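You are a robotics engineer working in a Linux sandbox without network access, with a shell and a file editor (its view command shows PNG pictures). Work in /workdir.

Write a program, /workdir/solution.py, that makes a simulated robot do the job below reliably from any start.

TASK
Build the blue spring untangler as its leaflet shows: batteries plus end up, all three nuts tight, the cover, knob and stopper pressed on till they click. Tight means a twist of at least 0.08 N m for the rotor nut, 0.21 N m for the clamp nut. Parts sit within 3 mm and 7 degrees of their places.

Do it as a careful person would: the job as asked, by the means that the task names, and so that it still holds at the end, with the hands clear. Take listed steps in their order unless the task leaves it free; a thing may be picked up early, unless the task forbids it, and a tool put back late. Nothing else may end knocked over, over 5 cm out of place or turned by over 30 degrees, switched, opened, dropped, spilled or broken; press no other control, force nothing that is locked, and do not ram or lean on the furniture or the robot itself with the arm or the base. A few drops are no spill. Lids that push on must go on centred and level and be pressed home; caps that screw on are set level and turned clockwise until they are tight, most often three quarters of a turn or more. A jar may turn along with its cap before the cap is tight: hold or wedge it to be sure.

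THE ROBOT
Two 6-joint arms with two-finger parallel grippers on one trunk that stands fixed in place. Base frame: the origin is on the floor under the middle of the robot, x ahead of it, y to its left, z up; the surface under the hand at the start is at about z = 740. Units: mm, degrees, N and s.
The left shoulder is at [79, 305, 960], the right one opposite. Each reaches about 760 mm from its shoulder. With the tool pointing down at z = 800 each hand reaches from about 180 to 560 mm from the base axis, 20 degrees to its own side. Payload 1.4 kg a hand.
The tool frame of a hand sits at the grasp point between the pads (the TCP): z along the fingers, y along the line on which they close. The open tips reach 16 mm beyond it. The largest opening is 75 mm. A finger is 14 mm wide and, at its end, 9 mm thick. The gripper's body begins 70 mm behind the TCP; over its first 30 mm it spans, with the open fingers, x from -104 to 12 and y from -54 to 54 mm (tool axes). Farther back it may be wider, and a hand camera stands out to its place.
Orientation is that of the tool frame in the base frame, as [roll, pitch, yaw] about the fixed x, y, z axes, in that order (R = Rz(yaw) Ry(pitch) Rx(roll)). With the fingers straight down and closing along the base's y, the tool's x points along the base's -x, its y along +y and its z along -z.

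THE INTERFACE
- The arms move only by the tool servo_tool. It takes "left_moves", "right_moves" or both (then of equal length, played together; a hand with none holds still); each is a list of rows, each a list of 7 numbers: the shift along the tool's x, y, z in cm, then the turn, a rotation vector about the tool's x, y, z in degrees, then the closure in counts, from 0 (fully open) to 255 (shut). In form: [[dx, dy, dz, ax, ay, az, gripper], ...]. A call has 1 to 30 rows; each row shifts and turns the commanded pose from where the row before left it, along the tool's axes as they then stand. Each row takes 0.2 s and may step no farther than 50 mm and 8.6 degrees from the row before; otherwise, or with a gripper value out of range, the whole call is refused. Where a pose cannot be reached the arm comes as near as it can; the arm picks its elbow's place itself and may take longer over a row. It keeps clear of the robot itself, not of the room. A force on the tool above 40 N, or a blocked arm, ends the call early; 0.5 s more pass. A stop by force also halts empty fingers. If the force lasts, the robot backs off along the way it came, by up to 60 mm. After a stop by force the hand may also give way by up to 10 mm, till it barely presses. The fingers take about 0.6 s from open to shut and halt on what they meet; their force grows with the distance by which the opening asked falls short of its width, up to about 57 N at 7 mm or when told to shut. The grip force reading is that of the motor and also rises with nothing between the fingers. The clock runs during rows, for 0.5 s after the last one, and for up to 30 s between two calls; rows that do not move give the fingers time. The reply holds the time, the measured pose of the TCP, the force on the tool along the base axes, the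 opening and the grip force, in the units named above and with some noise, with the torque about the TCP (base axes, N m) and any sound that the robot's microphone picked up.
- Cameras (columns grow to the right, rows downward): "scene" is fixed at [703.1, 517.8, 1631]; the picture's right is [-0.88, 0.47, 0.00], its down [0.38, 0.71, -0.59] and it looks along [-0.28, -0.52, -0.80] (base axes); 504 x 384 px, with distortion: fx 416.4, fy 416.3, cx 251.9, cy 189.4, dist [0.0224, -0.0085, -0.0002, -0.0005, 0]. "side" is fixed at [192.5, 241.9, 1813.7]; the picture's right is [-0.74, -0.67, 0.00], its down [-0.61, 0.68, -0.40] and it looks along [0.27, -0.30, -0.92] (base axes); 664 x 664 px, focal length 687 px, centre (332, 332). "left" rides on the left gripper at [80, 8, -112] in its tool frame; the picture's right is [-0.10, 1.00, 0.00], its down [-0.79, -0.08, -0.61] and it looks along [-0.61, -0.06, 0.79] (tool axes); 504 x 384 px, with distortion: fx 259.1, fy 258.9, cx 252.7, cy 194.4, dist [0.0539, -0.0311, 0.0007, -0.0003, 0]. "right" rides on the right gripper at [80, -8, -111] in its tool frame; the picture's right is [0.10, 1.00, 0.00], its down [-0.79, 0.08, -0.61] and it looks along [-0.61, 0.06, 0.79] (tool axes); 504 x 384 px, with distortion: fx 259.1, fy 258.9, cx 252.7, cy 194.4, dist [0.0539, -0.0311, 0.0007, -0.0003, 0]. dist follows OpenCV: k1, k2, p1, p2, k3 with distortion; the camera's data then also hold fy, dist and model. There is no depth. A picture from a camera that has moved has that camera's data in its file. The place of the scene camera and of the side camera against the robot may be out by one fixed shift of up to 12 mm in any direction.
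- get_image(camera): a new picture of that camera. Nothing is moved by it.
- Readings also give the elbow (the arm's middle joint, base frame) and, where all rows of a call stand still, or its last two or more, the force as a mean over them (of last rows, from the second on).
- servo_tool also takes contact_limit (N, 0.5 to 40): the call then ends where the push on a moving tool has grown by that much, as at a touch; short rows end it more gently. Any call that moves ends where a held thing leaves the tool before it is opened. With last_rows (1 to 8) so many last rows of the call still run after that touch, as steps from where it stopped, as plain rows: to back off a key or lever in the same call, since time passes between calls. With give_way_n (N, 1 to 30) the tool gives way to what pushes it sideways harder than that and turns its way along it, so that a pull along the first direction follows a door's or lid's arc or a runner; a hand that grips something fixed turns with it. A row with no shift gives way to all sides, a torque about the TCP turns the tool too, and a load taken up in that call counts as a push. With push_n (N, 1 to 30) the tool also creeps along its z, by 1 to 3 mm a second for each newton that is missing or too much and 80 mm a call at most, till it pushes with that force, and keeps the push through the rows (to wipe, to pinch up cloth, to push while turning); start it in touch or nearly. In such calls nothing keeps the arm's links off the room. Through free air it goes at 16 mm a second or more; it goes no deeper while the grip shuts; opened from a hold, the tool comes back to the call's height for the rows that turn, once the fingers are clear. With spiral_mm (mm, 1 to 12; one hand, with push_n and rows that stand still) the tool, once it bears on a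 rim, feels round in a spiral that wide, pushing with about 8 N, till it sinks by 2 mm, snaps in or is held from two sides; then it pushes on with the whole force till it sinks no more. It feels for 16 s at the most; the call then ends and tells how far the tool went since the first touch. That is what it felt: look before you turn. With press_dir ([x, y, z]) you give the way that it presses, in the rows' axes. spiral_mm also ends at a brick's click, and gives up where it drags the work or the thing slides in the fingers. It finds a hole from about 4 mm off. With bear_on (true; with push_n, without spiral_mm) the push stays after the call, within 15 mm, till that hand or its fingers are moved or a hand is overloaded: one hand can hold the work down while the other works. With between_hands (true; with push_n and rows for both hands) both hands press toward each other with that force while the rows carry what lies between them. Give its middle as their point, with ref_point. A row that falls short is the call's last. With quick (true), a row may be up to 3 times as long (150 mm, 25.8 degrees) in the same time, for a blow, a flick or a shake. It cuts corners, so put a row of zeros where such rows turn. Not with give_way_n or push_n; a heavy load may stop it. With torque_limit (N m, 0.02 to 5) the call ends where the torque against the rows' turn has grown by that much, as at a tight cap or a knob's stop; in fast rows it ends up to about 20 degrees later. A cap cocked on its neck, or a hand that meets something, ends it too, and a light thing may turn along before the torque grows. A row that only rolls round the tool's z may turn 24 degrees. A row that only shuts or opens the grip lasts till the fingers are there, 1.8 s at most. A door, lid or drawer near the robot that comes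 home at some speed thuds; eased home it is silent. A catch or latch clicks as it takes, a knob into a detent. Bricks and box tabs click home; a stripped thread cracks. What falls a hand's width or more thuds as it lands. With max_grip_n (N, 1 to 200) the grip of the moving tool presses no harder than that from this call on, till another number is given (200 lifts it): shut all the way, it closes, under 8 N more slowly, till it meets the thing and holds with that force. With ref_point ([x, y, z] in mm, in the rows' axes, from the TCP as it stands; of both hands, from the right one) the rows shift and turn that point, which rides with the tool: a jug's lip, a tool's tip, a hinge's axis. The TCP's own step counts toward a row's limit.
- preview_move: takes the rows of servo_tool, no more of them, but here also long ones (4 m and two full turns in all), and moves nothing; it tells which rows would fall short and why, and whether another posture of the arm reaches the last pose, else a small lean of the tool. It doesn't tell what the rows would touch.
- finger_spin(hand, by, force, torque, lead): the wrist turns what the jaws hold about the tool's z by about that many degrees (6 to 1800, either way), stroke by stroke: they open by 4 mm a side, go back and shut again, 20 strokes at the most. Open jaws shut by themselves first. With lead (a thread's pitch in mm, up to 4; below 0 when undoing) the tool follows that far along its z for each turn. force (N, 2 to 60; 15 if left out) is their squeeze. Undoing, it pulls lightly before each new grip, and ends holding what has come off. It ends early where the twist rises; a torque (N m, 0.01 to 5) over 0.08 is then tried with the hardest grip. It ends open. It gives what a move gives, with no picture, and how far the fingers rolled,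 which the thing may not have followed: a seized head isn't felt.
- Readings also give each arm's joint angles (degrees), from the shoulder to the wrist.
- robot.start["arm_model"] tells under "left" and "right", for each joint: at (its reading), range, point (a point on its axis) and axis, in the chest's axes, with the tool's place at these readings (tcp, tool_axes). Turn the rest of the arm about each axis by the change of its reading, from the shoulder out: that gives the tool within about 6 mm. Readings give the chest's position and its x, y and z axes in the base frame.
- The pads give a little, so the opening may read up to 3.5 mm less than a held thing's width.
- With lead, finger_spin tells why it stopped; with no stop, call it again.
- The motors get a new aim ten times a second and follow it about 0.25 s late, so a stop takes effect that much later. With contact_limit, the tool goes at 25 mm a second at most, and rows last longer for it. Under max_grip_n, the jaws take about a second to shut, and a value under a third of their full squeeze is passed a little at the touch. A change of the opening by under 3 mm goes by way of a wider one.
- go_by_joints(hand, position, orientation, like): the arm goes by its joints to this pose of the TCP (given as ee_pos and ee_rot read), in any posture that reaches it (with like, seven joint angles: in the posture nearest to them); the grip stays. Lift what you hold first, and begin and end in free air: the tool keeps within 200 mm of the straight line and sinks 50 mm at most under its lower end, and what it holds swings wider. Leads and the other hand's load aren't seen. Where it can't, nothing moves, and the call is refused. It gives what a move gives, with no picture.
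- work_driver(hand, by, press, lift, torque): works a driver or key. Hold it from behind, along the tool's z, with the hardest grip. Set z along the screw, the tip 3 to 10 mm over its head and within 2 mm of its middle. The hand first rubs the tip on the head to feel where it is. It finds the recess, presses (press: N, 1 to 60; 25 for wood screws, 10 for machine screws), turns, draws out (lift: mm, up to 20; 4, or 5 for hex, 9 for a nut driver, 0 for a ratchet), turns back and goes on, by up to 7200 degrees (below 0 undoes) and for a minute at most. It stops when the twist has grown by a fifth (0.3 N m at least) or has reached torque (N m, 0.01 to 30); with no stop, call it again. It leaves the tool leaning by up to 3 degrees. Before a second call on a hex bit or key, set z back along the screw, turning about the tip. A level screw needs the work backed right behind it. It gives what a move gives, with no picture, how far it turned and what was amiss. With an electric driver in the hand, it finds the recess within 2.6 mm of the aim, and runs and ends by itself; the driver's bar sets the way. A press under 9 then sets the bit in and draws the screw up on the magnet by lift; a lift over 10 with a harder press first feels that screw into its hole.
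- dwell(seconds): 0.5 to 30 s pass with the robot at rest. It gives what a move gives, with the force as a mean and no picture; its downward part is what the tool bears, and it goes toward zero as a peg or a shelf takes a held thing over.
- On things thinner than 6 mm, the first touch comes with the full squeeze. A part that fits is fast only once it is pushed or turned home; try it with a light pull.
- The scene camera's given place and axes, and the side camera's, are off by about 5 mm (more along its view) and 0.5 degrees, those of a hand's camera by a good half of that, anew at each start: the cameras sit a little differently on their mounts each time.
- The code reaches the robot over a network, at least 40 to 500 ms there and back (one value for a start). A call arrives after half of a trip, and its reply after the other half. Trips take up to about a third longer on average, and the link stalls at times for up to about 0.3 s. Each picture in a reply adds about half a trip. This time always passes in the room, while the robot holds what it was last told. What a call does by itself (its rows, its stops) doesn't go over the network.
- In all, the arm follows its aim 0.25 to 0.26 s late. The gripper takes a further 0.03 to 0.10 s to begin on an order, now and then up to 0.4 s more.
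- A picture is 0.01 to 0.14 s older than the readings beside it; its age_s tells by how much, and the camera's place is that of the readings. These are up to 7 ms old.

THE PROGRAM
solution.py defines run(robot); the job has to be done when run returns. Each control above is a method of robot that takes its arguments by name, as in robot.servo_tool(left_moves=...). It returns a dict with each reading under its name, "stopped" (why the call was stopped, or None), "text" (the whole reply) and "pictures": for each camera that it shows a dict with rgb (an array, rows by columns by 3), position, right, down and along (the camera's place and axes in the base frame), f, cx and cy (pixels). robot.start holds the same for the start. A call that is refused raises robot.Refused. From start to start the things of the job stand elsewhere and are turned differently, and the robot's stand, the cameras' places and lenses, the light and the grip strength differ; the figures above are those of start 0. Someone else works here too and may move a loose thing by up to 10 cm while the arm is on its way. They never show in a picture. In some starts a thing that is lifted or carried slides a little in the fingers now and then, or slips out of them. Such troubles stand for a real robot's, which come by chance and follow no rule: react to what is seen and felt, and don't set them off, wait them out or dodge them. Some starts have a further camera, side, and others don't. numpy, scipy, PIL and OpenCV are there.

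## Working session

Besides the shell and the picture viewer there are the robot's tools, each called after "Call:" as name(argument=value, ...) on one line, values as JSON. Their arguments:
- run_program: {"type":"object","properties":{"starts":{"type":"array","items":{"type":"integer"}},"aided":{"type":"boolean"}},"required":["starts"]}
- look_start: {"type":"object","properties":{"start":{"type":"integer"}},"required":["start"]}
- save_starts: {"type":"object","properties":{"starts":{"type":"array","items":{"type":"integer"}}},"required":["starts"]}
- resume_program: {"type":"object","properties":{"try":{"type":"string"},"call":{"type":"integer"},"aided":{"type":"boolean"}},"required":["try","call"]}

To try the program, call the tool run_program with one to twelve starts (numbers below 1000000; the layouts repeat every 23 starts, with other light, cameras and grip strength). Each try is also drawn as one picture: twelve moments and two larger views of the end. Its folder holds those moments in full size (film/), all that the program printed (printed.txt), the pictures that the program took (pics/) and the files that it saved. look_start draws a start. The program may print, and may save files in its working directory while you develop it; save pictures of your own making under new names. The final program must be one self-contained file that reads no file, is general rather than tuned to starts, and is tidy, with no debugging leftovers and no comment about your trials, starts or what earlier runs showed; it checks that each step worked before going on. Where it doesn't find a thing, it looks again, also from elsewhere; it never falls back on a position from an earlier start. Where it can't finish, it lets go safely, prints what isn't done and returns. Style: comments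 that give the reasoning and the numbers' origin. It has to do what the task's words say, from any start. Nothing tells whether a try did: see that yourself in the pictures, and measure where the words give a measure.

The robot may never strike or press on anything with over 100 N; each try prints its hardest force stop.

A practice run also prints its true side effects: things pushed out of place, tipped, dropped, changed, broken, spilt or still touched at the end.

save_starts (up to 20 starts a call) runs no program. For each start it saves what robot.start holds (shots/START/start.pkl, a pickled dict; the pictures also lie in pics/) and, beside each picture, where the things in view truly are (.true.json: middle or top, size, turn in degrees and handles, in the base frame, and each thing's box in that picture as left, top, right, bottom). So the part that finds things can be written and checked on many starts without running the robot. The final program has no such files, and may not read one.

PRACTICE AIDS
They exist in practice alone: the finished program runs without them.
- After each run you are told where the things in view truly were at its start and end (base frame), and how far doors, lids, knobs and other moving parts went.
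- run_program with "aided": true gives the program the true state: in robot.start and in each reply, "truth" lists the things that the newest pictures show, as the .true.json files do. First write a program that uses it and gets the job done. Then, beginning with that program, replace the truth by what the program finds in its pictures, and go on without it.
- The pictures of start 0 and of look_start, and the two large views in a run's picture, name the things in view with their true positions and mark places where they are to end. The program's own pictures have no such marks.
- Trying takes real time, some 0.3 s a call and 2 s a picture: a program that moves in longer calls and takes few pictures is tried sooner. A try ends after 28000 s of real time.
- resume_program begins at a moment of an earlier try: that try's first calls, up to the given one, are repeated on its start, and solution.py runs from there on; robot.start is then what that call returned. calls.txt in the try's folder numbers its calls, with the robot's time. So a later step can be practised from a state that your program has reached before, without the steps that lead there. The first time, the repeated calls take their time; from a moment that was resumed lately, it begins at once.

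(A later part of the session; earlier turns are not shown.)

```bash
cd /workdir && cat src/3_vision.py src/4_arms.py
```

```text
# ---------------------------------------------------------------- laying shapes on pictures

def camera_pose(picture):
    u, _, v = np.linalg.svd(np.c_[picture['right'], picture['down'], picture['along']])
    return pose(u @ v, picture['position'])


class View:
    """One picture with its lens. T is the camera's pose; hidden marks the pixels that are not to be used."""

    def __init__(self, picture):
        self.rgb, self.T = picture['rgb'], camera_pose(picture)
        self.f = np.array([picture['f'], picture.get('fy', picture['f'])])
        self.c = np.array([picture['cx'], picture['cy']])
        self.dist = np.array(picture.get('dist', np.zeros(5)), float)
        self.size = np.array(self.rgb.shape[1::-1])
        self.hidden = np.zeros(self.rgb.shape[:2], np.uint8)
        # the root evens out edges in light and in shade; differences of hue count double
        root = np.sqrt(cv2.GaussianBlur(self.rgb.astype(np.float32), (0, 0), 0.55) + 8) * 12
        grey = root.mean(2, keepdims=True)
        self.img = grey * 0.7 + (root - grey) * 1.6

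    def pixel(self, P):
        """Pixels of points given in the camera's frame."""
        depth = np.maximum(P[..., 2], 1.0)
        x, y = P[..., 0] / depth, P[..., 1] / depth
        k1, k2, p1, p2, k3 = self.dist
        r = np.minimum(x * x + y * y, 2.0)
        g = 1 + r * (k1 + r * (k2 + r * k3))
        return np.stack([x * g + 2 * p1 * x * y + p2 * (r + 2 * x * x),
                         y * g + p1 * (r + 2 * y * y) + 2 * p2 * x * y], -1) * self.f + self.c

    def rays(self, uv):
        """Directions in the camera's frame through pixels."""
        uv = np.atleast_2d(uv).astype(float)
        d = np.c_[(uv - self.c) / self.f, np.ones(len(uv))]
        for _ in range(3):
            d[:, :2] += (uv - self.pixel(d * 100)) / self.f
        return d

    def on_plane(self, uv, z):
        d = self.rays(uv) @ self.T[:3, :3].T
        return self.T[:3, 3] + d * ((z - self.T[2, 3]) / np.minimum(d[:, 2], -1e-3))[:, None]

    def free(self, uv):
        u, v = np.clip(uv + 0.5, 0, self.size - 1).astype(int).T
        return ((uv > 2) & (uv < self.size - 3)).all(1) & (self.hidden[v, u] == 0)

    def outline(self, mesh, grow=0, values=1):
        """Mask of a mesh given in the camera's frame, grown by so many pixels; each face may have its own value."""
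        mask, values, depth = np.zeros_like(self.hidden), np.ones(len(mesh.F), int) * values, mesh.V[mesh.F, 2]
        corners = np.clip(self.pixel(mesh.V) * 16, -1e5, 1e5).round().astype(np.int32)[mesh.F]
        faces = np.flatnonzero(((mesh.N * mesh.V[mesh.F[:, 0]]).sum(1) < 0) & (depth > 5).all(1))
        for k in faces[np.argsort(-depth[faces].mean(1))]:
            cv2.fillConvexPoly(mask, corners[k], int(values[k]), 8, 4)
        return cv2.dilate(mask, cv2.getStructuringElement(cv2.MORPH_ELLIPSE, (2 * grow + 1,) * 2)) if grow else mask


def sample(img, uv):
    uv = uv.astype(np.float32)
    return cv2.remap(img, uv[..., 0], uv[..., 1], cv2.INTER_LINEAR, borderMode=cv2.BORDER_REPLICATE)


class Scene:
    """The triangles of a mesh (camera frame) that face the camera, ready for rays."""

    def __init__(self, mesh):
        tri = mesh.V[mesh.F]
        self.faces = np.flatnonzero(((mesh.N * tri[:, 0]).sum(1) < 0) & (tri[..., 2] > 5).all(1))
        tri, self.N = tri[self.faces], mesh.N[self.faces]
        self.offset, flat = (self.N * tri[:, 0]).sum(1), tri[..., :2] / tri[..., 2:]
        self.low, self.high = flat.min(1), flat.max(1)
        self.sides = np.cross(tri, np.roll(tri, -1, 1)).transpose(1, 2, 0).astype(np.float32)

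    def cast(self, P):
        """For rays through the points P: the first face met (-1: none) and how far along that is (1: at P)."""
        face, far, flat = np.full(len(P), -1), np.full(len(P), np.inf), P[:, :2] / P[:, 2:]
        for rows in np.array_split(np.argsort(flat[:, 0]), 1 + len(P) // 150) if len(P) else ():
            near = np.flatnonzero(((self.high > flat[rows].min(0)) & (self.low < flat[rows].max(0))).all(1))
            i, k = np.nonzero((P[rows].astype(np.float32) @ self.sides[..., near] <= 0).all(0))
            i, k = rows[i], near[k]
            t = self.offset[k] / np.minimum((P[i] * self.N[k]).sum(1), -1e-9)
            order = np.argsort(-t)
            face[i[order]], far[i[order]] = self.faces[k[order]], t[order]
        return face, far


class Edges:
    """The points on a mesh's edges that the camera sees, with the brighter side where that is known.

    T is the mesh's pose in the camera's frame, others a Scene of what else is there, step the spacing in pixels.
    """

    def __init__(self, view, mesh, T, others=None, step=3.0):
        seen = mesh.at(T)
        front = (seen.N * seen.V[seen.F[:, 0]]).sum(1) < 0
        left, right = front[mesh.E[:, 2]], front[mesh.E[:, 3]]
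        A, B = seen.V[mesh.E[(left != right) | (left & right & mesh.crease), :2].T]
        length = np.minimum(norm(view.pixel(A) - view.pixel(B)), 600) * (np.minimum(A[:, 2], B[:, 2]) > 20)
        at = np.arange(step / 2, length.sum(), step)
        k = np.searchsorted(np.cumsum(length), at)
        C = B[k] + (A - B)[k] * ((np.cumsum(length)[k] - at) / length[k])[:, None]
        own, ok = Scene(seen), view.free(view.pixel(C))
        ok[ok] = (1 - own.cast(C[ok])[1]) * norm(C[ok]) < 0.6
        C = C[ok]
        self.P, self.along = move(inv(T), C), unit((B - A)[k[ok]] @ T[:3, :3])
        uv, n, _ = self.frame(view, T)

        def beside(pixels):
            return view.rays(np.vstack([uv + pixels * n, uv - pixels * n])) * np.tile(C[:, 2:], (2, 1))

        # light comes from above: a level face is about twice as bright as an upright one of the same stuff
        face = own.cast(beside(0.7))[0].reshape(2, -1)
        level = seen.N[face] @ view.T[2, :3]
        a, b = mesh.tone[face] * (0.5 + 0.5 * np.clip(level, -0.4, 1))
        inner = (face >= 0).all(0) & (mesh.stuff[face[0]] == mesh.stuff[face[1]])
        clear = np.abs(a - b) > 0.2 * np.maximum(a, b)
        self.sign = np.sign(a - b) * (inner & clear & (a * b > 0))
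        self.weight = np.select([~inner, a < 0, a * b == 0, clear, level.max(0) > 0.9], [1, 0, 0.6, 1, 0], 0.3)
        if others:
            # close beside something that stands in front, it is that thing's edge that would be found
            self.weight *= ((1 - others.cast(beside(1.8))[1].reshape(2, -1)) * C[:, 2] < 2.5).all(0)
        self.__dict__ = {name: column[self.weight > 0] for name, column in vars(self).items()}

    def frame(self, view, T):
        """Pixels, the edges' normals in the picture, and the shift along them per mm of the mesh's axes."""
        C = move(T, self.P)
        uv = view.pixel(C)
        G = np.stack([view.pixel(C + 0.1 * axis) - uv for axis in T[:3, :3].T], 2) * 10
        n = unit(np.einsum('nij,nj->ni', G, self.along))[:, ::-1] * [-1, 1]
        return uv, n, np.einsum('ni,nij->nj', n, G)

    def peaks(self, view, uv, n, reach):
        """Along each normal: the offsets (px) of the sharpest changes of colour, and their strengths."""
        s = np.arange(-reach - 1, reach + 1.01, 0.5)
        line = uv[:, None] + s[None, :, None] * n[:, None]
        profile = sum(sample(view.img, line + k * (n[:, None, ::-1] * [1, -1])) for k in (-1.2, 0, 1.2)) / 3
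        step = profile[:, 2:] - profile[:, :-2]
        g = norm(step) * (step.sum(2) * self.sign[:, None] >= 0)
        a, b, c = g[:, :-2], g[:, 1:-1], g[:, 2:]
        peak = (b > a) & (b >= c)
        return s[2:-2] + 0.25 * (a - c) / np.minimum(a - 2 * b + c, -1e-6) * peak, b * peak


class Fit:
    """The pose T of a mesh in the camera's frame that lays its edges on the picture's.

    expected and doubt (a covariance) say where it should be; the search begins at start, sigmas pixels wide.
    H is the information that the picture gave, count the number of edge points, share the part of them that
    found an edge, and proof that share with weak edges counting less.
    """

    def __init__(self, view, mesh, expected, doubt, others=None, start=None, sigmas=(3, 2, 1.2, 0.7), step=3.0):
        self.T, self.H = expected if start is None else start, np.zeros((6, 6))
        self.share = self.proof = self.count = 0
        prior = np.linalg.inv(doubt)
        for turn, sigma in enumerate(sigmas):
            if turn % 2 == 0:
                edges = Edges(view, mesh, self.T, others, step)
            if len(edges.P) < 8:
                return
            uv, n, G = edges.frame(view, self.T)
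            where, power = edges.peaks(view, uv, n, math.ceil(2.5 * sigma))
            like = power ** 2 / (power ** 2 + 25) * np.sqrt(power / 10)
            J, gap, x = np.c_[G, np.cross(edges.P, G)], untwist(inv(expected) @ self.T), np.zeros(6)
            for k in range(5):
                miss = where - (J @ x)[:, None]
                w = like * np.exp(-0.5 * (miss / (sigma * (1 - 0.08 * k))) ** 2)
                mass = w.sum(1)
                # neighbouring points err together, hence one pixel for each and not the 0.3 that they scatter
                weight = mass / (mass + 0.3) * edges.weight * step / 3 / max(sigma, 1.0)
                H = J.T @ (J * weight[:, None])
                x += np.linalg.solve(H + prior, J.T @ (weight * (w * miss).sum(1) / (mass + 1e-9)) - prior @ (gap + x))
            self.T = self.T @ twist(x)
        found = (power * (np.abs(miss) < 0.9)).max(1)
        self.H, self.count = H, len(found)
        self.share = np.average(found > 2.5, weights=edges.weight)
        self.proof = np.average(found ** 2 / (found ** 2 + 16), weights=edges.weight)


def best_shift(view, mesh, T, reach, others=None):
    """The pose T as seen with the camera turned (by up to reach px) so that most edges lie on edges of their direction."""
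    edges = Edges(view, mesh, T, others, 4.0)
    if len(edges.P) < 8:
        return T
    if not hasattr(view, 'steep'):
        soft = cv2.GaussianBlur(view.img, (0, 0), 0.8)
        gx, gy = cv2.Sobel(soft, -1, 1, 0, scale=0.125), cv2.Sobel(soft, -1, 0, 1, scale=0.125)
        g = [norm(gx * math.cos(a) + gy * math.sin(a)) for a in np.arange(8) * math.pi / 8]
        g = [np.maximum(g[k] - g[k - 4], 0) for k in range(8)]
        view.steep = np.array([cv2.GaussianBlur(x / (x + 4) * (view.hidden == 0), (0, 0), 1.0) for x in g], np.float32)
    uv, n, _ = edges.frame(view, T)
    padded, side = np.pad(view.steep, ((0, 0), (reach, reach), (reach, reach))), 2 * reach + 1
    score = np.zeros((side, side), np.float32)
    for k, (u, v) in zip(np.round(np.arctan2(n[:, 1], n[:, 0]) / (math.pi / 8)).astype(int) % 8, uv.round().astype(int)):
        score += padded[k, v:v + side, u:u + side]
    v, u = np.unravel_index(np.argmax(score), score.shape)
    a, b = unit(view.rays([uv.mean(0), uv.mean(0) + (u - reach, v - reach)]))
    return twist(np.r_[0, 0, 0, np.cross(a, b)]) @ T


# ---------------------------------------------------------------- what is believed

class Estimate:
    """A pose T, and how its twist depends (J) on the errors of the belief."""

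    def __init__(self, T, J):
        self.T, self.J = T, J

    def __matmul__(self, other):
        T, J = (other.T, other.J) if isinstance(other, Estimate) else (other, 0)
        return Estimate(self.T @ T, adjoint(inv(T)) @ self.J + J)

    def inv(self):
        return Estimate(inv(self.T), -adjoint(self.T) @ self.J)


class Belief:
    """A Kalman filter over named values, each of them a pose or six angles."""

    def __init__(self, *names):
        self.rows = {name: slice(6 * k, 6 * k + 6) for k, name in enumerate(names)}
        self.value, self.P = dict.fromkeys(names, np.eye(4)), np.zeros((6 * len(names),) * 2)

    def __getitem__(self, name):
        return Estimate(self.value[name], np.eye(len(self.P))[self.rows[name]])

    def base(self):
        return self.value['base']

    def blur(self, name, doubt, keep=1.0):
        rows = self.rows[name]
        self.P[rows] *= keep
        self.P[:, rows] *= keep
        self.P[rows, rows] += doubt

    def reset(self, name, value, doubt):
        self.value[name] = value
        self.blur(name, doubt, 0.0)

    def doubt(self, estimate):
        return estimate.J @ self.P @ estimate.J.T

    def learn(self, predict, fit, doubt):
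        """Take in a fit that began from predict() with this doubt; large corrections need a second pass."""
        J, done = predict().J, np.zeros(len(self.P))
        gain = self.P @ J.T @ np.linalg.inv(doubt)
        for _ in range(3):
            change = gain @ (untwist(inv(predict().T) @ fit.T) + J @ done) - done
            done += change
            for name, rows in self.rows.items():
                old = self.value[name]
                self.value[name] = old + np.degrees(change[rows]) if old.ndim == 1 else old @ twist(change[rows])
        self.P -= self.P @ J.T @ np.linalg.solve(np.eye(6) + fit.H @ doubt, fit.H @ J @ self.P)
        self.P = (self.P + self.P.T) / 2


# ---------------------------------------------------------------- an arm

class Arm:
    """Moves one arm by its joints. q are the joint angles as read, aim the pose last asked for.

    The joints are springs with friction; STIFFNESS (N mm per radian) and STICK (degrees that a joint stays behind)
    were measured on the robot. Shaking the aim to and fro by a little more than STICK frees them.
    The belief holds the arm's errors: it reads its joints wrong by fixed offsets, its camera sits a little off
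    on the hand (mount), and what is left over (play) changes as the arm moves.
    """

    STIFFNESS = np.array([80e3, 80e3, 80e3, 10e3, 10e3, 10e3])
    STICK = np.array([0.26, 0.82, -0.55, 0.6, 0.55, 0.45])
    DYING = (1.8, 1.8, 1.7, 1.6, 1.5, 1.35, 1.2, 1.05, 0)
    PLAY = spread(0.8, 0.25)
    FINGER = Mesh(*[box(*b) for b in STAIR]).points(11)
    CLOUDS = (FINGER, FINGER * [1, -1, 1], Mesh(*[box(*b) for b in BODY]).points(18), FOREARM_MESH.points(35), WRIST_MESH.points(30))

    def __init__(self, robot, belief, hand):
        self.robot, self.belief, self.hand, self.side = robot, belief, hand, 1 if hand == 'left' else -1
        self.opening, self.squeeze, self.aim, self.sag, self.q, self.heard = 75, 200, None, np.zeros(6), None, ''
        self.note(robot.start)
        self.lens = inv(self.reading(robot.start)) @ camera_pose(robot.start['pictures'][hand])
        belief.reset((hand, 'offsets'), np.zeros(6), np.diag(np.radians([1, 1, 1, 2.5, 2.5, 2.5]) ** 2))
        belief.reset((hand, 'mount'), np.eye(4), spread(3, 0.35))
        belief.reset((hand, 'play'), np.eye(4), self.PLAY)

    def reading(self, reply):
        return pose(Rotation.from_euler('xyz', reply[self.hand + '_ee_rot'], degrees=True).as_matrix(), reply[self.hand + '_ee_pos'])

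    def note(self, reply):
        self.reply, self.width = reply, reply[self.hand + '_width']
        self.heard += str(reply.get('heard') or '')
        self.arrive(self.reading(reply))

    def arrive(self, T):
        """What was known of the play fades over about 120 mm or 25 degrees; the shoulder's yaw has backlash besides."""
        q = backward(self.side, T)
        if np.isnan(q).any():
            return
        if self.q is not None:
            step, name = untwist(inv(forward(self.side, self.q)) @ T), (self.hand, 'play')
            keep = math.exp(-norm(step[:3]) / 120 - math.degrees(norm(step[3:])) / 25)
            slack = self.tool().J[:, self.belief.rows[self.hand, 'offsets']][:, 0] * math.radians(min(abs(q[0] - self.q[0]), 0.15))
            self.belief.value[name] = twist(keep * untwist(self.belief.value[name]))
            self.belief.blur(name, (1 - keep ** 2) * self.PLAY + np.outer(slack, slack), keep)
        self.q = q

    def tool(self, q=None):
        """Where the tool truly is, now or at the reading q."""
        offsets = self.belief[self.hand, 'offsets']
        true = (self.q if q is None else q) + offsets.T
        T = forward(self.side, true)
        J = np.kron(np.eye(2), T[:3, :3].T) @ jacobian(self.side, true, T[:3, 3])
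        return Estimate(T, J @ offsets.J) @ self.belief[self.hand, 'play']

    def camera(self, q=None):
        return self.tool(q) @ self.lens @ self.belief[self.hand, 'mount']

    def joints(self, T):
        """The readings at which the tool truly has the pose (or poses) T."""
        return backward(self.side, T @ inv(self.belief.value[self.hand, 'play']), BENT) - self.belief.value[self.hand, 'offsets']

    def frames(self, q):
        frames = chain(self.side, q + self.belief.value[self.hand, 'offsets'])
        return frames[-1] @ self.belief.value[self.hand, 'play'], frames[2], frames[3]

    def mesh(self, q=None):
        tool, elbow, wrist = self.frames(self.q if q is None else q)
        return (fingers(self.width) + PALM).at(tool) + FOREARM_MESH.at(elbow) + WRIST_MESH.at(wrist)

    def points(self, q=None):
        tool, elbow, wrist = self.frames(self.q if q is None else q)
        jaw = shift(0, self.width / 2, 0)
        return np.vstack([move(T, cloud) for T, cloud in zip((tool @ jaw, tool @ inv(jaw), tool, elbow, wrist), self.CLOUDS)])

    def view(self):
        view = View(self.robot.get_image(camera=self.hand)['pictures'][self.hand])
        self.arrive(view.T @ inv(self.lens))
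        view.arm, view.q, view.T = self, self.q, self.camera().T
        return view

    def take_aim(self):
        """Rows count from the last aim, which is not known at the start nor after a stop: set it to where the arm is."""
        self.aim = forward(self.side, self.q)
        q, s = self.q, self.side
        self.note(self.robot.go_by_joints(hand=self.hand, position=self.aim[:3, 3].tolist(),
                                          orientation=Rotation.from_matrix(self.aim[:3, :3]).as_euler('xyz', degrees=True).tolist(),
                                          like=[-s * q[0], q[1], 0, q[2], q[3], 90 + s * q[4], s * q[5]]))

    def send(self, way, pace=1.0, **options):
        """Aim at these joint angles in turn, a row or more for each; pace 1 is 40 mm or 8 degrees a row."""
        if self.aim is None:
            self.take_aim()
        aims, last = [], backward(self.side, self.aim)
        for q in way:
            far = max(norm(jacobian(self.side, x, forward(self.side, x)[:3, 3])[:3] @ np.radians(q - last)) for x in (last, q))
            turn = max(norm(jacobian(self.side, x, 0)[3:] @ (q - last)) for x in (last, q))
            n = max(math.ceil(max(far / 40, turn / 7.5, np.abs(q - last).max() / 10) / pace), 1)
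            aims += [forward(self.side, last + (q - last) * k / n) for k in range(1, n + 1)]
            last = q
        steps = [untwist(inv(a) @ b) for a, b in zip([self.aim] + aims, aims)]
        rows = [np.r_[x[:3] / 10, np.degrees(x[3:])].round(5).tolist() + [round(255 * (1 - self.opening / 75))] for x in steps]
        for first in range(0, len(rows), 30):
            self.note(self.robot.servo_tool(**{self.hand + '_moves': rows[first:first + 30]}, max_grip_n=self.squeeze, **options))
            trouble = self.reply['stopped'] or 'would meet' in self.reply['text'] and 'it would meet the robot'
            if trouble:
                self.aim = None
                raise Setback(f'the {self.hand} arm was stopped: {trouble}')
            self.aim = aims[:first + 30][-1]

    def shaken(self, way, strengths):
        """The shoulder's friction grows with its load, by about a third from a middling to a full reach."""
        stick = self.STICK * [1, np.clip(0.7 + way[-1][1] / 80, 0.8, 1.35), 1, 1, 1, 1]
        return [q + stick * strength * (-1) ** k for k, (q, strength) in enumerate(zip(way, strengths))]

    def miss(self, q, upright=0.4):
        """How far the tool is from where it would be at the reading q (mm); height counts by the factor upright."""
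        return norm((forward(self.side, q) - forward(self.side, self.q))[:3, 3] * [1, 1, upright])

    def settle(self, q, within, via=(), pace=1.0, upright=0.4):
        """Come to rest at the reading q, in free air.

        Each try scatters by 0.7 mm sideways and up to 3 mm in height; the mean of what is missing, as under a
        part's weight, is added to the aim.
        """
        for attempt in range(4):
            self.send([x + self.sag for x in list(via) + self.shaken([q] * 9, self.DYING)], pace)
            via, self.sag = (), np.clip(self.sag + (q - self.q) / (2 + attempt / 2), -1.2, 1.2)
            if self.miss(q, upright) < within * (1 + attempt / 6):
                return
        if self.miss(q) > within + 4:
            self.aim = None
            raise Setback(f'the {self.hand} arm stays {self.miss(q):.0f} mm from where it is sent')

    def line(self, T, step=8.0):
        """Readings along the straight way from here to the tool pose T."""
        here = self.tool().T
        x = untwist(inv(here) @ T)
        n = math.ceil(max(norm(x[:3]), 150 * norm(x[3:])) / step + 1e-6)
        way = self.joints(np.array([here @ twist(x * k / n) for k in range(1, n + 1)]))
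        if not np.isfinite(way).all():
            raise Setback('out of reach')
        return way

    def glide(self, T, within, step=8.0, upright=0.4):
        """Straight to the tool pose T, shaking on the way so that friction doesn't bend the line."""
        way = self.line(T, step)
        self.settle(way[-1], within, self.shaken(way, [1.4] * (len(way) - 1)), upright=upright)

    def grip(self, opening, squeeze=200, then=()):
        """Move the fingers while the arm stands still; then it may go on along a way."""
        self.opening, self.squeeze = opening, squeeze
        if self.aim is None:
            self.take_aim()
        self.send([backward(self.side, self.aim), *then])

    def straining(self, q, point):
        """How far the aim must lie beyond the posture q for each newton of a push down at this point."""
        return -np.degrees(jacobian(self.side, q, point)[2] / self.STIFFNESS)

    def bear(self, T, point, forces, radii=0.0, wiggle=0.0):
        """Go straight down to the tool pose T, then push down at the point with these forces, a row for each.

        Meanwhile the aim circles at these radii, and turns to and fro about the point by wiggle degrees for
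        each mm of them. An aim that simply lay deeper would push the part outward as well.
        """
        turn, radii = np.arange(len(forces)) * 0.75, radii * np.ones(len(forces))
        round_ = self.joints(np.array([shift(*point + [r * math.cos(a), r * math.sin(a), 0]) @ Rz(wiggle * r * math.sin(0.6 * a))
                                       @ shift(*-point) @ T for r, a in zip(radii, turn)]))
        way = np.vstack([self.line(T, 4), round_ + np.outer(forces, self.straining(self.q, point))])
        if not np.isfinite(way).all():
            raise Setback('out of reach')
        self.send(self.shaken(way + self.sag, [1.4] * (len(way) - 1) + [0]), 0.9)
```

```bash
cd /workdir && cat src/5_planner.py
```

```text
# ---------------------------------------------------------------- what goes where

class Step:
    """One part's place. depth: how far it goes down from where it first could catch on something.

    on: the step whose part carries this one. click: it is pressed home. pitch and torque: it is screwed down.
    beside: it comes down this far beside its seat (along x), where it would graze a taller part.
    part is what has been let go in the seat; a nut is then run down, and then made tight.
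    """

    def __init__(self, kind, x, y, z, depth, on=None, click=False, pitch=0.0, torque=0.0, beside=0.0):
        self.kind, self.seat, self.depth, self.beside = kind, shift(x, y, z), depth, beside
        self.on, self.click, self.pitch, self.torque = on, click, pitch, torque
        self.part, self.down, self.tight = None, not pitch, not pitch

    def done(self):
        return bool(self.part and self.part.fitted and self.down)

    def has(self, part):
        """Whether the part is in this seat, rightly or not."""
        return part.kind is self.kind and norm((part.T - self.seat)[:3, 3] * [1, 1, 0.4]) < 10


def leaflet_steps():
    """In the leaflet's order; of two like parts the farther goes first, so that the nearer doesn't hide its place."""
    rotor, plate = Step(ROTOR, 0, 0, HOUSING + 9.9, 8.9), Step(PLATE, 0, 0, HOUSING + 59.6, 26.4)
    hopper = Step(HOPPER, 0, 0, HOUSING + 60.7, 7.8, plate)
    return [*[Step(CELL, CELLS[0] + x, CELLS[1], DECK, 32.7) for x in (16, -16)],
            Step(DIAL, *KNOB, 29, 8.9, click=True), Step(COVER, *CELLS, 35.6, 7.1, click=True),
            Step(SPACER, 0, 0, HOUSING, 18.8), rotor, Step(ROTOR_NUT, 0, 0, HOUSING + 18.8, 12.1, pitch=1, torque=0.08),
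            *[Step(PEG, 0, y, HOUSING + 18.8, 6.9, rotor) for y in (SOCKET, -SOCKET)],
            Step(BIN, CUP, 0, DECK, 4.8), Step(DRUM, 0, 0, HOUSING, 18.8), Step(SLIDE, CHUTE, 0, HOUSING, 7.3, beside=-4), plate,
            *[Step(CLAMP_NUT, 0, y, HOUSING + 68.5, 17.5, pitch=1.25, torque=0.21) for y in (POST, -POST)],
            hopper, Step(STOPPER, 0, 0, HOUSING + 96.7, 6, hopper, click=True)]


class Part:
    """A part as last seen; T is its pose in the frame of the untangler's base."""

    def __init__(self, kind, T):
        self.kind, self.T, self.fitted = kind, T, False

    def points(self):
        return move(self.T, self.kind.points)

    def middle(self):
        return move(self.T, self.kind.middle)


# ---------------------------------------------------------------- grips
# A grip is a heading about the part's z and an angle about the line on which the fingers close (0: from
# straight above). The steps are finer near the steepest angles at which the hand still clears the table.

ANGLES = np.r_[-180:-50:10, -50:-30:4, -30:40:5, 40:66:3, 70:80:5, 80:180:10]
RISE = 45.0  # a hand comes straight down this far: more than the deepest seat and the tallest part above a grip


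def holds(kind, angle, rest):
    """Tool poses on a part at this angle, the longest hold first, and what each costs.

    The tips stay above the kind's floor, and 2 mm over the table that the part lies on in the pose rest.
    Of like holds, the one in the middle of the fingertip keeps the rest of the hand farthest off.
    """
    R = Ry(-angle) @ DOWN
    x, z = np.meshgrid(np.arange(-18, 18.1), np.arange(kind.zone[0] - 15, kind.zone[1] + 15))
    at = np.c_[x.ravel(), np.zeros(x.size), z.ravel()]
    tips = at[:, None] + move(R, [(7, 0, 16), (-7, 0, 16)])
    at = at[(move(rest, tips)[..., 2].min(1) >= 2) & ((tips[..., 2].min(1) >= kind.floor) | (abs(angle) > 66 and lean(rest) > 10))]
    on_pad = (np.linspace(*kind.zone, 12)[:, None] * [0, 0, 1] - at[:, None]) @ R[:3, :3]
    inside = np.minimum(7 - np.abs(on_pad[..., 0]), np.minimum(16 - on_pad[..., 2], on_pad[..., 2] + 6))
    hold = np.clip(inside / 4, 0, 1).mean(1) * np.ptp(kind.zone)
    order = np.argsort(0.05 * norm(on_pad.mean(1) - [0, 0, 10]) - hold)[:(hold > 1.5).sum()]
    G = np.tile(R, (len(order), 1, 1))
    G[:, :3, 3] = at[order]
    return G, 6 / np.maximum(hold[order], 1)


class Grips:
    """Every grip that a part offers as it lies: the fingers must close nearly level.

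    G is the tool's pose on the held part and reach its pose before the fingers close. They differ only for
    the makeshift grips, which are drawn at random: off centre, with the tips alone, or askew so that the
    closing fingers turn the part into line.
    """

    known = {}

    def __init__(self, kind, T, makeshift=False):
        rest, rows, rng = kind.resting(pose(T[:3, :3], 0)), [], np.random.default_rng(0)
        for heading, width in kind.widths.items():
            seen_as = rest @ Rz(heading)
            if abs(seen_as[2, 1]) > 0.08 + 0.05 * (kind is SLIDE):
                continue
            for k in np.flatnonzero((seen_as @ Ry(-ANGLES))[:, 2, 2] > 0.15):
                key = kind.name, k, tuple(np.round(seen_as[2] * [10, 10, 10, 1]))
                    self.known[key] = holds(kind, ANGLES[k], seen_as)
                if len(self.known[key][1]):
                    rows.append((heading, k, width, *self.known[key]))
        grips = [(Rz(heading) @ G[0],) * 2 + (heading * 100 + k, width, width, cost[0]) for heading, k, width, G, cost in rows]
        for _ in range(4000 * makeshift * bool(rows)):
            heading, k, width, G, cost = rows[rng.integers(len(rows))]
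            i, (along, yaw, roll) = int(len(cost) * rng.random() ** 2), rng.uniform(-1, 1, 3)
            held = Rz(heading) @ shift(along * kind.flat, 0, 0) @ G[i]
            yaw *= 5 if len(kind.widths) > 6 and lean(T) < 10 else 30
            roll *= 20 * (kind.radius < 15) * rng.integers(2)
            pivot = pose(np.c_[np.cross(held[:3, 1], rest[2, :3]), held[:3, 1], rest[2, :3]], move(held, [0, 0, 9]))
            skew = pivot @ Rz(yaw) @ Rx(roll) @ np.linalg.inv(pivot)
            askew = math.radians(math.hypot(yaw * (abs(yaw) > 5 or len(kind.widths) <= 6), roll))
            grips.append((held, skew @ held, 0, width, (width + 18 * math.sin(askew)) / math.cos(askew),
                          2 + cost[i] + 12 * askew + along ** 2))
        grips = grips or [(np.eye(4), np.eye(4), 0, 0, 0, np.inf)]
        self.G, self.reach, self.key, self.width, self.span, self.cost = (np.array(c) for c in zip(*grips))

    def only(self, rows):
        other = copy.copy(self)
        other.__dict__ = {name: column[rows] for name, column in vars(self).items()}
        return other


class Site:
    """What each grip G costs an arm with the part at each of the poses; the way is checked only when asked.

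    Pairs of a pose and a grip with the same key put the hand in the same place.
    """

    def __init__(self, arm, kind, poses, G, widths, obstacles, keys=None):
        self.arm, self.kind, self.poses = arm, kind, np.reshape(poses, (-1, 4, 4))
        self.obstacles = obstacles[cKDTree(self.poses[:, :3, 3]).query(obstacles, distance_upper_bound=240)[0] < 240]
        shape = len(self.poses), len(G)
        _, first, slot = np.unique(np.arange(np.prod(shape)) if keys is None else keys, True, True)
        self.pose, grip = np.unravel_index(first, shape)
        self.slot, self.width, self.tools = slot.reshape(shape), widths[grip], self.poses[self.pose] @ G[grip]
        height = self.tools[:, 2]
        body = (height[:, :3] @ HAND_CORNERS.T).min(1) + height[:, 3]
        tips = 16 * height[:, 2] - np.abs(height[:, 0]) * 7 - np.abs(height[:, 1]) * (self.width / 2 + 12) + height[:, 3]
        self.opening, self.lowest = np.full(len(first), np.nan), np.minimum(body, tips)
        self.cost = np.where((body < TABLE + 3) | (tips < TABLE + 1), np.inf, crowding((body - TABLE) / 3))
        # at 10 degrees of tilt a push straight down puts no moment on the soft wrist
        self.cost += ((np.degrees(np.arcsin(-height[:, 0])) - 10) / 30) ** 2
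        k = np.flatnonzero(np.isfinite(self.cost))
        self.cost[k] += np.maximum(*(strain(arm.joints(up(z) @ self.tools[k])) for z in (0, RISE)))

    def check(self, k):
        """Choose the opening that leaves most room on the way straight down, and add the cost of what it leaves."""
        to_tool, width = inv(self.tools[k]), self.width[k]
        way = np.array([0, 9, 22, RISE])[:, None, None] * [0, 0, 1]
        own = (move(self.poses[self.pose[k]], self.kind.points) - way).reshape(-1, 3)
        best, self.opening[k] = 0, 0
        if width < 69 and hand_gap(move(to_tool, own), width + 4, width + 4) > 0.2:
            P = (self.obstacles[self.obstacles[:, 2] > self.lowest[k] - 8] - way).reshape(-1, 3)
            P = move(to_tool, P[P[:, 2] > self.lowest[k] - 8])
            for play in (8, 5, 3, 2):
                opening = min(width + 2 * play, 74)
                room = min(hand_gap(P, width, opening), play)
                if room > best:
                    best, self.opening[k] = room, opening
                if room >= play - 1 or room + play < 2.5:
                    break
        self.cost[k] += crowding(best) if best > 0.5 else np.inf

    def cheapest(self, extra, count=1):
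        """The grips that cost least here, with what each costs besides."""
        while True:
            total = self.cost[self.slot[0]] + extra
            rows = [k for k in np.argsort(total)[:count] if total[k] < 60]
            fresh = [k for k in self.slot[0, rows] if np.isnan(self.opening[k])]
            if not fresh:
                return rows, total[rows]
            for k in fresh:
                self.check(k)


def crowding(room):
    """Cost of passing this close (mm); the hand's place is good to about 1.5 mm."""
    return (np.maximum(5.5 - room, 0) / 1.5) ** 2 + 10 * np.maximum(1.8 - room, 0) ** 2


class Carry:
    """The cheapest way for one arm to take a part from one site to another; cost is infinite if there is none."""

    def __init__(self, grips, start, end, worst, extra=0.0):
        self.cost, self.arm = np.inf, start.arm
        while True:
            total = grips.cost + start.cost[start.slot] + end.cost[end.slot] + extra
            k, grip = np.unravel_index(np.argmin(total), total.shape)
            a, b = start.slot[0, grip], end.slot[k, grip]
            if not total[k, grip] < worst:
                return
            if np.isnan(start.opening[a]):
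                start.check(a)
            elif np.isnan(end.opening[b]):
                end.check(b)
            else:
                break
        self.cost, self.G, self.reach, self.width = total[k, grip], grips.G[grip], grips.reach[grip], grips.width[grip]
        self.start, self.end, self.opening, self.release = start.poses[0], end.poses[k], start.opening[a], end.opening[b]


def symmetries(kind):
    return np.arange(0, 360, 360 // kind.fold if kind.fold else 10)


class Bench:
    """Everything on the table, and the search for ways to move the parts about on it.

    All is kept in the frame of the untangler's base. That is loose; room is where this frame lay at first.
    """

    HULL, STORES, SHEET, ROBOT = BASE.points(3.5), FURNITURE.points(7), LEAFLET.points(9), SLAB.points(12)
    DIRECT = 9  # a dearer carry is worth setting the part down on the way

    def __init__(self, belief, arms):
        self.belief, self.arms, self.parts, self.steps = belief, arms, [], leaflet_steps()
        self.room, self.leaflet, self.failed = np.eye(4), LEAFLET_PLACE, []

    def world(self, T):
        return self.belief.base() @ T

    def rebase(self, before):
        """The base has left the pose before; what is not fixed to it has stayed where it was."""
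        back = inv(self.belief.base()) @ before
        self.room, self.leaflet = back @ self.room, back @ self.leaflet
        for part in self.parts:
            part.T = part.T if part.fitted else back @ part.T

    def missing(self):
        kinds = [step.kind for step in self.steps]
        return [kind for kind in dict.fromkeys(kinds) if kinds.count(kind) > sum(part.kind is kind for part in self.parts)]

    def obstacles(self, *without, parts=None):
        clouds = [self.HULL, move(self.room, self.STORES), move(self.leaflet @ shift(-3, 0, 0), self.SHEET)]
        clouds += [part.points() for part in (self.parts if parts is None else parts) if part not in without]
        return np.vstack([move(self.belief.base(), np.vstack(clouds)), self.ROBOT])

    def seat(self, step):
        """A seat that another part provides goes with that part as it was seen to lie, level."""
        if not step.on or not step.on.part:
            return step.seat
        T = step.on.part.T
        yaw = wrap(bearing(T[:, 0]), 180) if step.on.kind.fold else 0
        return shift(*T[:2, 3], 0) @ Rz(yaw) @ step.seat

    def wary(self, sites):
        """Tool poses like those at which something went wrong cost more."""
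        for site in sites:
            for tool in self.failed:
                site.cost += 6 * np.exp(-norm((site.tools - tool)[:, :3].reshape(-1, 12) * ([3, 3, 3, 0.05] * 3)))
        return sites

    def sites(self, part, T, grips, obstacles):
        """For each arm, the site where the part is taken up."""
        return self.wary([Site(arm, part.kind, self.world(T), grips.reach, grips.span, obstacles) for arm in self.arms])

    def ends(self, kind, T, grips, obstacles, turns):
        keys = (turns[:, None] * 100 + grips.key) % 36000
        return self.wary([Site(arm, kind, self.world(T) @ Rz(turns), grips.G, grips.width, obstacles, keys) for arm in self.arms])

    @staticmethod
    def carry(grips, starts, ends, worst):
        best = None
        for start, end in zip(starts, ends):
            way = Carry(grips, start, end, worst)
            if way.cost < worst:
                best, worst = way, way.cost
        return best

    def taking(self, part, obstacles):
        """What it costs at best to take the part up where it lies."""
        grips = Grips(part.kind, part.T)
        return min(min(site.cheapest(grips.cost)[1], default=np.inf) for site in self.sites(part, part.T, grips, obstacles))

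    def spots(self, part, obstacles):
        """Free places on the table: the easiest, and the easiest for the left arm, the right, and both."""
        x, y = np.meshgrid(np.arange(BENCH[0] + 30, 120, 12), np.arange(BENCH[2] + 50, BENCH[3] - 50, 12))
        grid = move(self.room, np.c_[x.ravel(), y.ravel(), np.zeros(x.size)])
        room = cKDTree(obstacles[:, :2]).query(move(self.belief.base(), grid)[:, :2])[0] - part.kind.radius
        reach = np.array([norm(move(self.belief.base(), grid)[:, :2] - shoulder(arm.side)[:2]) for arm in self.arms])
        cost = (np.maximum(45 - room, 0) / 10) ** 2 + np.where((room < 12) | (norm(grid - part.T[:3, 3]) < 5), np.inf, 0)
        found = []
        for distance in (reach.min(0), *reach, reach.max(0)):
            k = np.argmin(cost + ((distance - 390) / 60) ** 2)
            if np.isfinite(cost[k]):
                found.append(shift(*grid[k]))
                cost[norm(grid - grid[k]) < 40] = np.inf
        return found

    def pedestal(self, part):
        """The top of the closed battery cover: from there a small part can be taken with the hand nearly level,
        which on the table its camera forbids, and only so does a hand from afar get between the posts."""
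        free = part.kind.radius < 25 and lean(part.T) < 10 and norm(part.T[:2, 3] - CELLS) > 20
        return [shift(-5, 8, COVER.height) @ step.seat for step in self.steps if free and step.kind is COVER and step.part]

    def detour(self, part, T, seat, obstacles, worst):
        """The first carry of the best way that stands the part on a free spot and goes on from there to the seat."""
        kind, best, stands = part.kind, None, [np.eye(4)]
        grips, standing = Grips(kind, T), Grips(kind, np.eye(4))
        starts, seats = self.sites(part, T, grips, obstacles), self.ends(kind, seat, standing, obstacles, symmetries(kind))
        if lean(T) > 10:
            # the hand can't tilt through quite a right angle, but a part let go leaning by 7 degrees stands up
            stands.append(kind.resting(twist(np.r_[0, 0, 0, unit(np.cross(T[2, :3], [0, 0, 1])) * math.radians(7)])))
        for spot in self.spots(part, obstacles) + self.pedestal(part):
            there = self.sites(Part(kind, spot), spot, standing, obstacles) if kind.fold == 0 else None
            for stand in stands:
                turns = symmetries(kind) if lean(stand) < 1 else np.array([0])
                for yaw in (0,) if len(turns) > 6 else range(0, 360 // len(turns), 20):
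                    then = spot @ Rz(yaw)
                    onward = self.carry(standing, there or self.sites(Part(kind, then), then, standing, obstacles),
                                        seats, worst - 1)
                    first = onward and self.carry(grips, starts, self.ends(kind, then @ stand, grips, obstacles, turns),
                                                  worst - onward.cost)
                    if first:
                        best, worst = first, first.cost + onward.cost
            if worst < 7:
                break
        return best

    def aside(self, part, obstacles, worst=60):
        """A carry to an easy spot by whatever grip is to be had; the part stays lying as it lies.

        One that lies on its side is laid so that the hand can come at it from both ends.
        """
        best, rest = None, part.kind.resting(pose(part.T[:3, :3], 0))
        grips = Grips(part.kind, part.T, makeshift=True)
        poses = np.array([self.world(spot) @ Rz(yaw) @ rest
                          for spot in self.spots(part, obstacles) for yaw in range(0, 360, 15)]).reshape(-1, 4, 4)
        for start in self.sites(part, part.T, grips, obstacles) if len(poses) else ():
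            rows = start.cheapest(grips.cost, 8)[0]
            if rows:
                few = grips.only(rows)
                out = unit(poses[:, :2, 3] - shoulder(start.arm.side)[:2])
                way = Carry(few, self.sites(part, part.T, few, obstacles)[self.arms.index(start.arm)],
                            Site(start.arm, part.kind, poses, few.G, few.width, obstacles), worst,
                            4 * ((poses[:, :2, 2] * out).sum(1)[:, None] - 0.4 * (lean(rest) > 10)) ** 2)
                if way.cost < worst:
                    best, worst = way, way.cost
        return best

    def burden(self, part):
        """A loose part that stands on this one or hangs over it."""
        mine = part.points()
        for other in self.parts:
            if other is not part and not other.fitted and norm(other.T[:2, 3] - part.T[:2, 3]) < 100:
                gap = other.points()[::2, None] - mine[::2]
                if np.any((norm(gap[..., :2]) < 2.5) & (gap[..., 2] > 0)) and other.middle()[2] > part.middle()[2] + 6:
                    return other
        return None

    def plan(self, part, step):
        """The next carry on the way to this step: the part to carry, the carry, and whether it ends in the seat."""
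        kind, obstacles, seat, above = part.kind, self.obstacles(part), self.seat(step), self.burden(part)
        if above:
            return above, self.aside(above, self.obstacles(above)), False
        ways = []
        for T in [part.T] + [part.T @ up(kind.height) @ OVER] * (kind is PEG and lean(part.T) > 10):
            grips = Grips(kind, T)
            direct = self.carry(grips, self.sites(part, T, grips, obstacles),
                                self.ends(kind, seat, grips, obstacles, symmetries(kind)), 45)
            if direct and direct.cost < self.DIRECT:
                return part, direct, True
            first = self.detour(part, T, seat, obstacles, direct.cost - 3 if direct else 45)
            ways += [(first, False)] if first else [(direct, True)] if direct else []
        if ways:
            return part, *min(ways, key=lambda way: way[0].cost)
        way = self.aside(part, obstacles)
        if way is None:
            for other in sorted(self.parts, key=lambda other: norm(other.T[:3, 3] - part.T[:3, 3]))[1:4]:
                if not other.fitted and self.aside(part, self.obstacles(part, other)):
                    return other, self.aside(other, self.obstacles(other)), False
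        return part, way, False

    def swing(self, step):
        """For turning a nut: the arm, the grip, the opening, and the headings of a stroke, clockwise."""
        seat, obstacles, grips, best = self.seat(step), self.obstacles(step.part), Grips(step.kind, np.eye(4)), (np.inf,)
        grips, turns = grips.only(grips.key < 100), np.arange(0, 360, 5)
        for arm in self.arms:
            site, = self.wary([Site(arm, step.kind, self.world(seat) @ Rz(turns), grips.G, grips.width, obstacles)])
            for span in (120, 90, 70, 60, 50, 40, 30):
                while True:
                    windows = site.slot[(np.arange(72)[:, None] + np.arange(span // 5 + 1)) % 72]
                    total = site.cost[windows].max(1) + grips.cost + 300 / span  # short strokes take time
                    first, grip = np.unravel_index(np.argmin(total), total.shape)
                    fresh = [k for k in windows[first, :, grip] if np.isnan(site.opening[k])]
                    if not fresh or not total[first, grip] < best[0]:
                        break
                    site.check(fresh[len(fresh) // 2])
                if total[first, grip] < best[0]:
                    best = (total[first, grip], arm, grips.G[grip], site.opening[windows[first, :, grip]].min(),
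                            turns[first] + np.linspace(span, 0, 1 + math.ceil(span / 6)))
        if best[0] == np.inf:
            raise Setback(f'no way to turn the {step.kind.name}')
        return best[1:]

    def hemmed_in(self):
        """A loose part that would be much harder to take once the steps before its own are done."""
        built, loose = [], [part for part in self.parts if not part.fitted]
        for step in self.steps:
            for part in loose if not step.part else ():
                if part.kind is step.kind and norm(part.T[:2, 3]) < 200:
                    if self.taking(part, self.obstacles(parts=built)) > self.taking(part, self.obstacles(part)) + 5:
                        return part
            built.append(step.part or Part(step.kind, step.seat))
        return None
```

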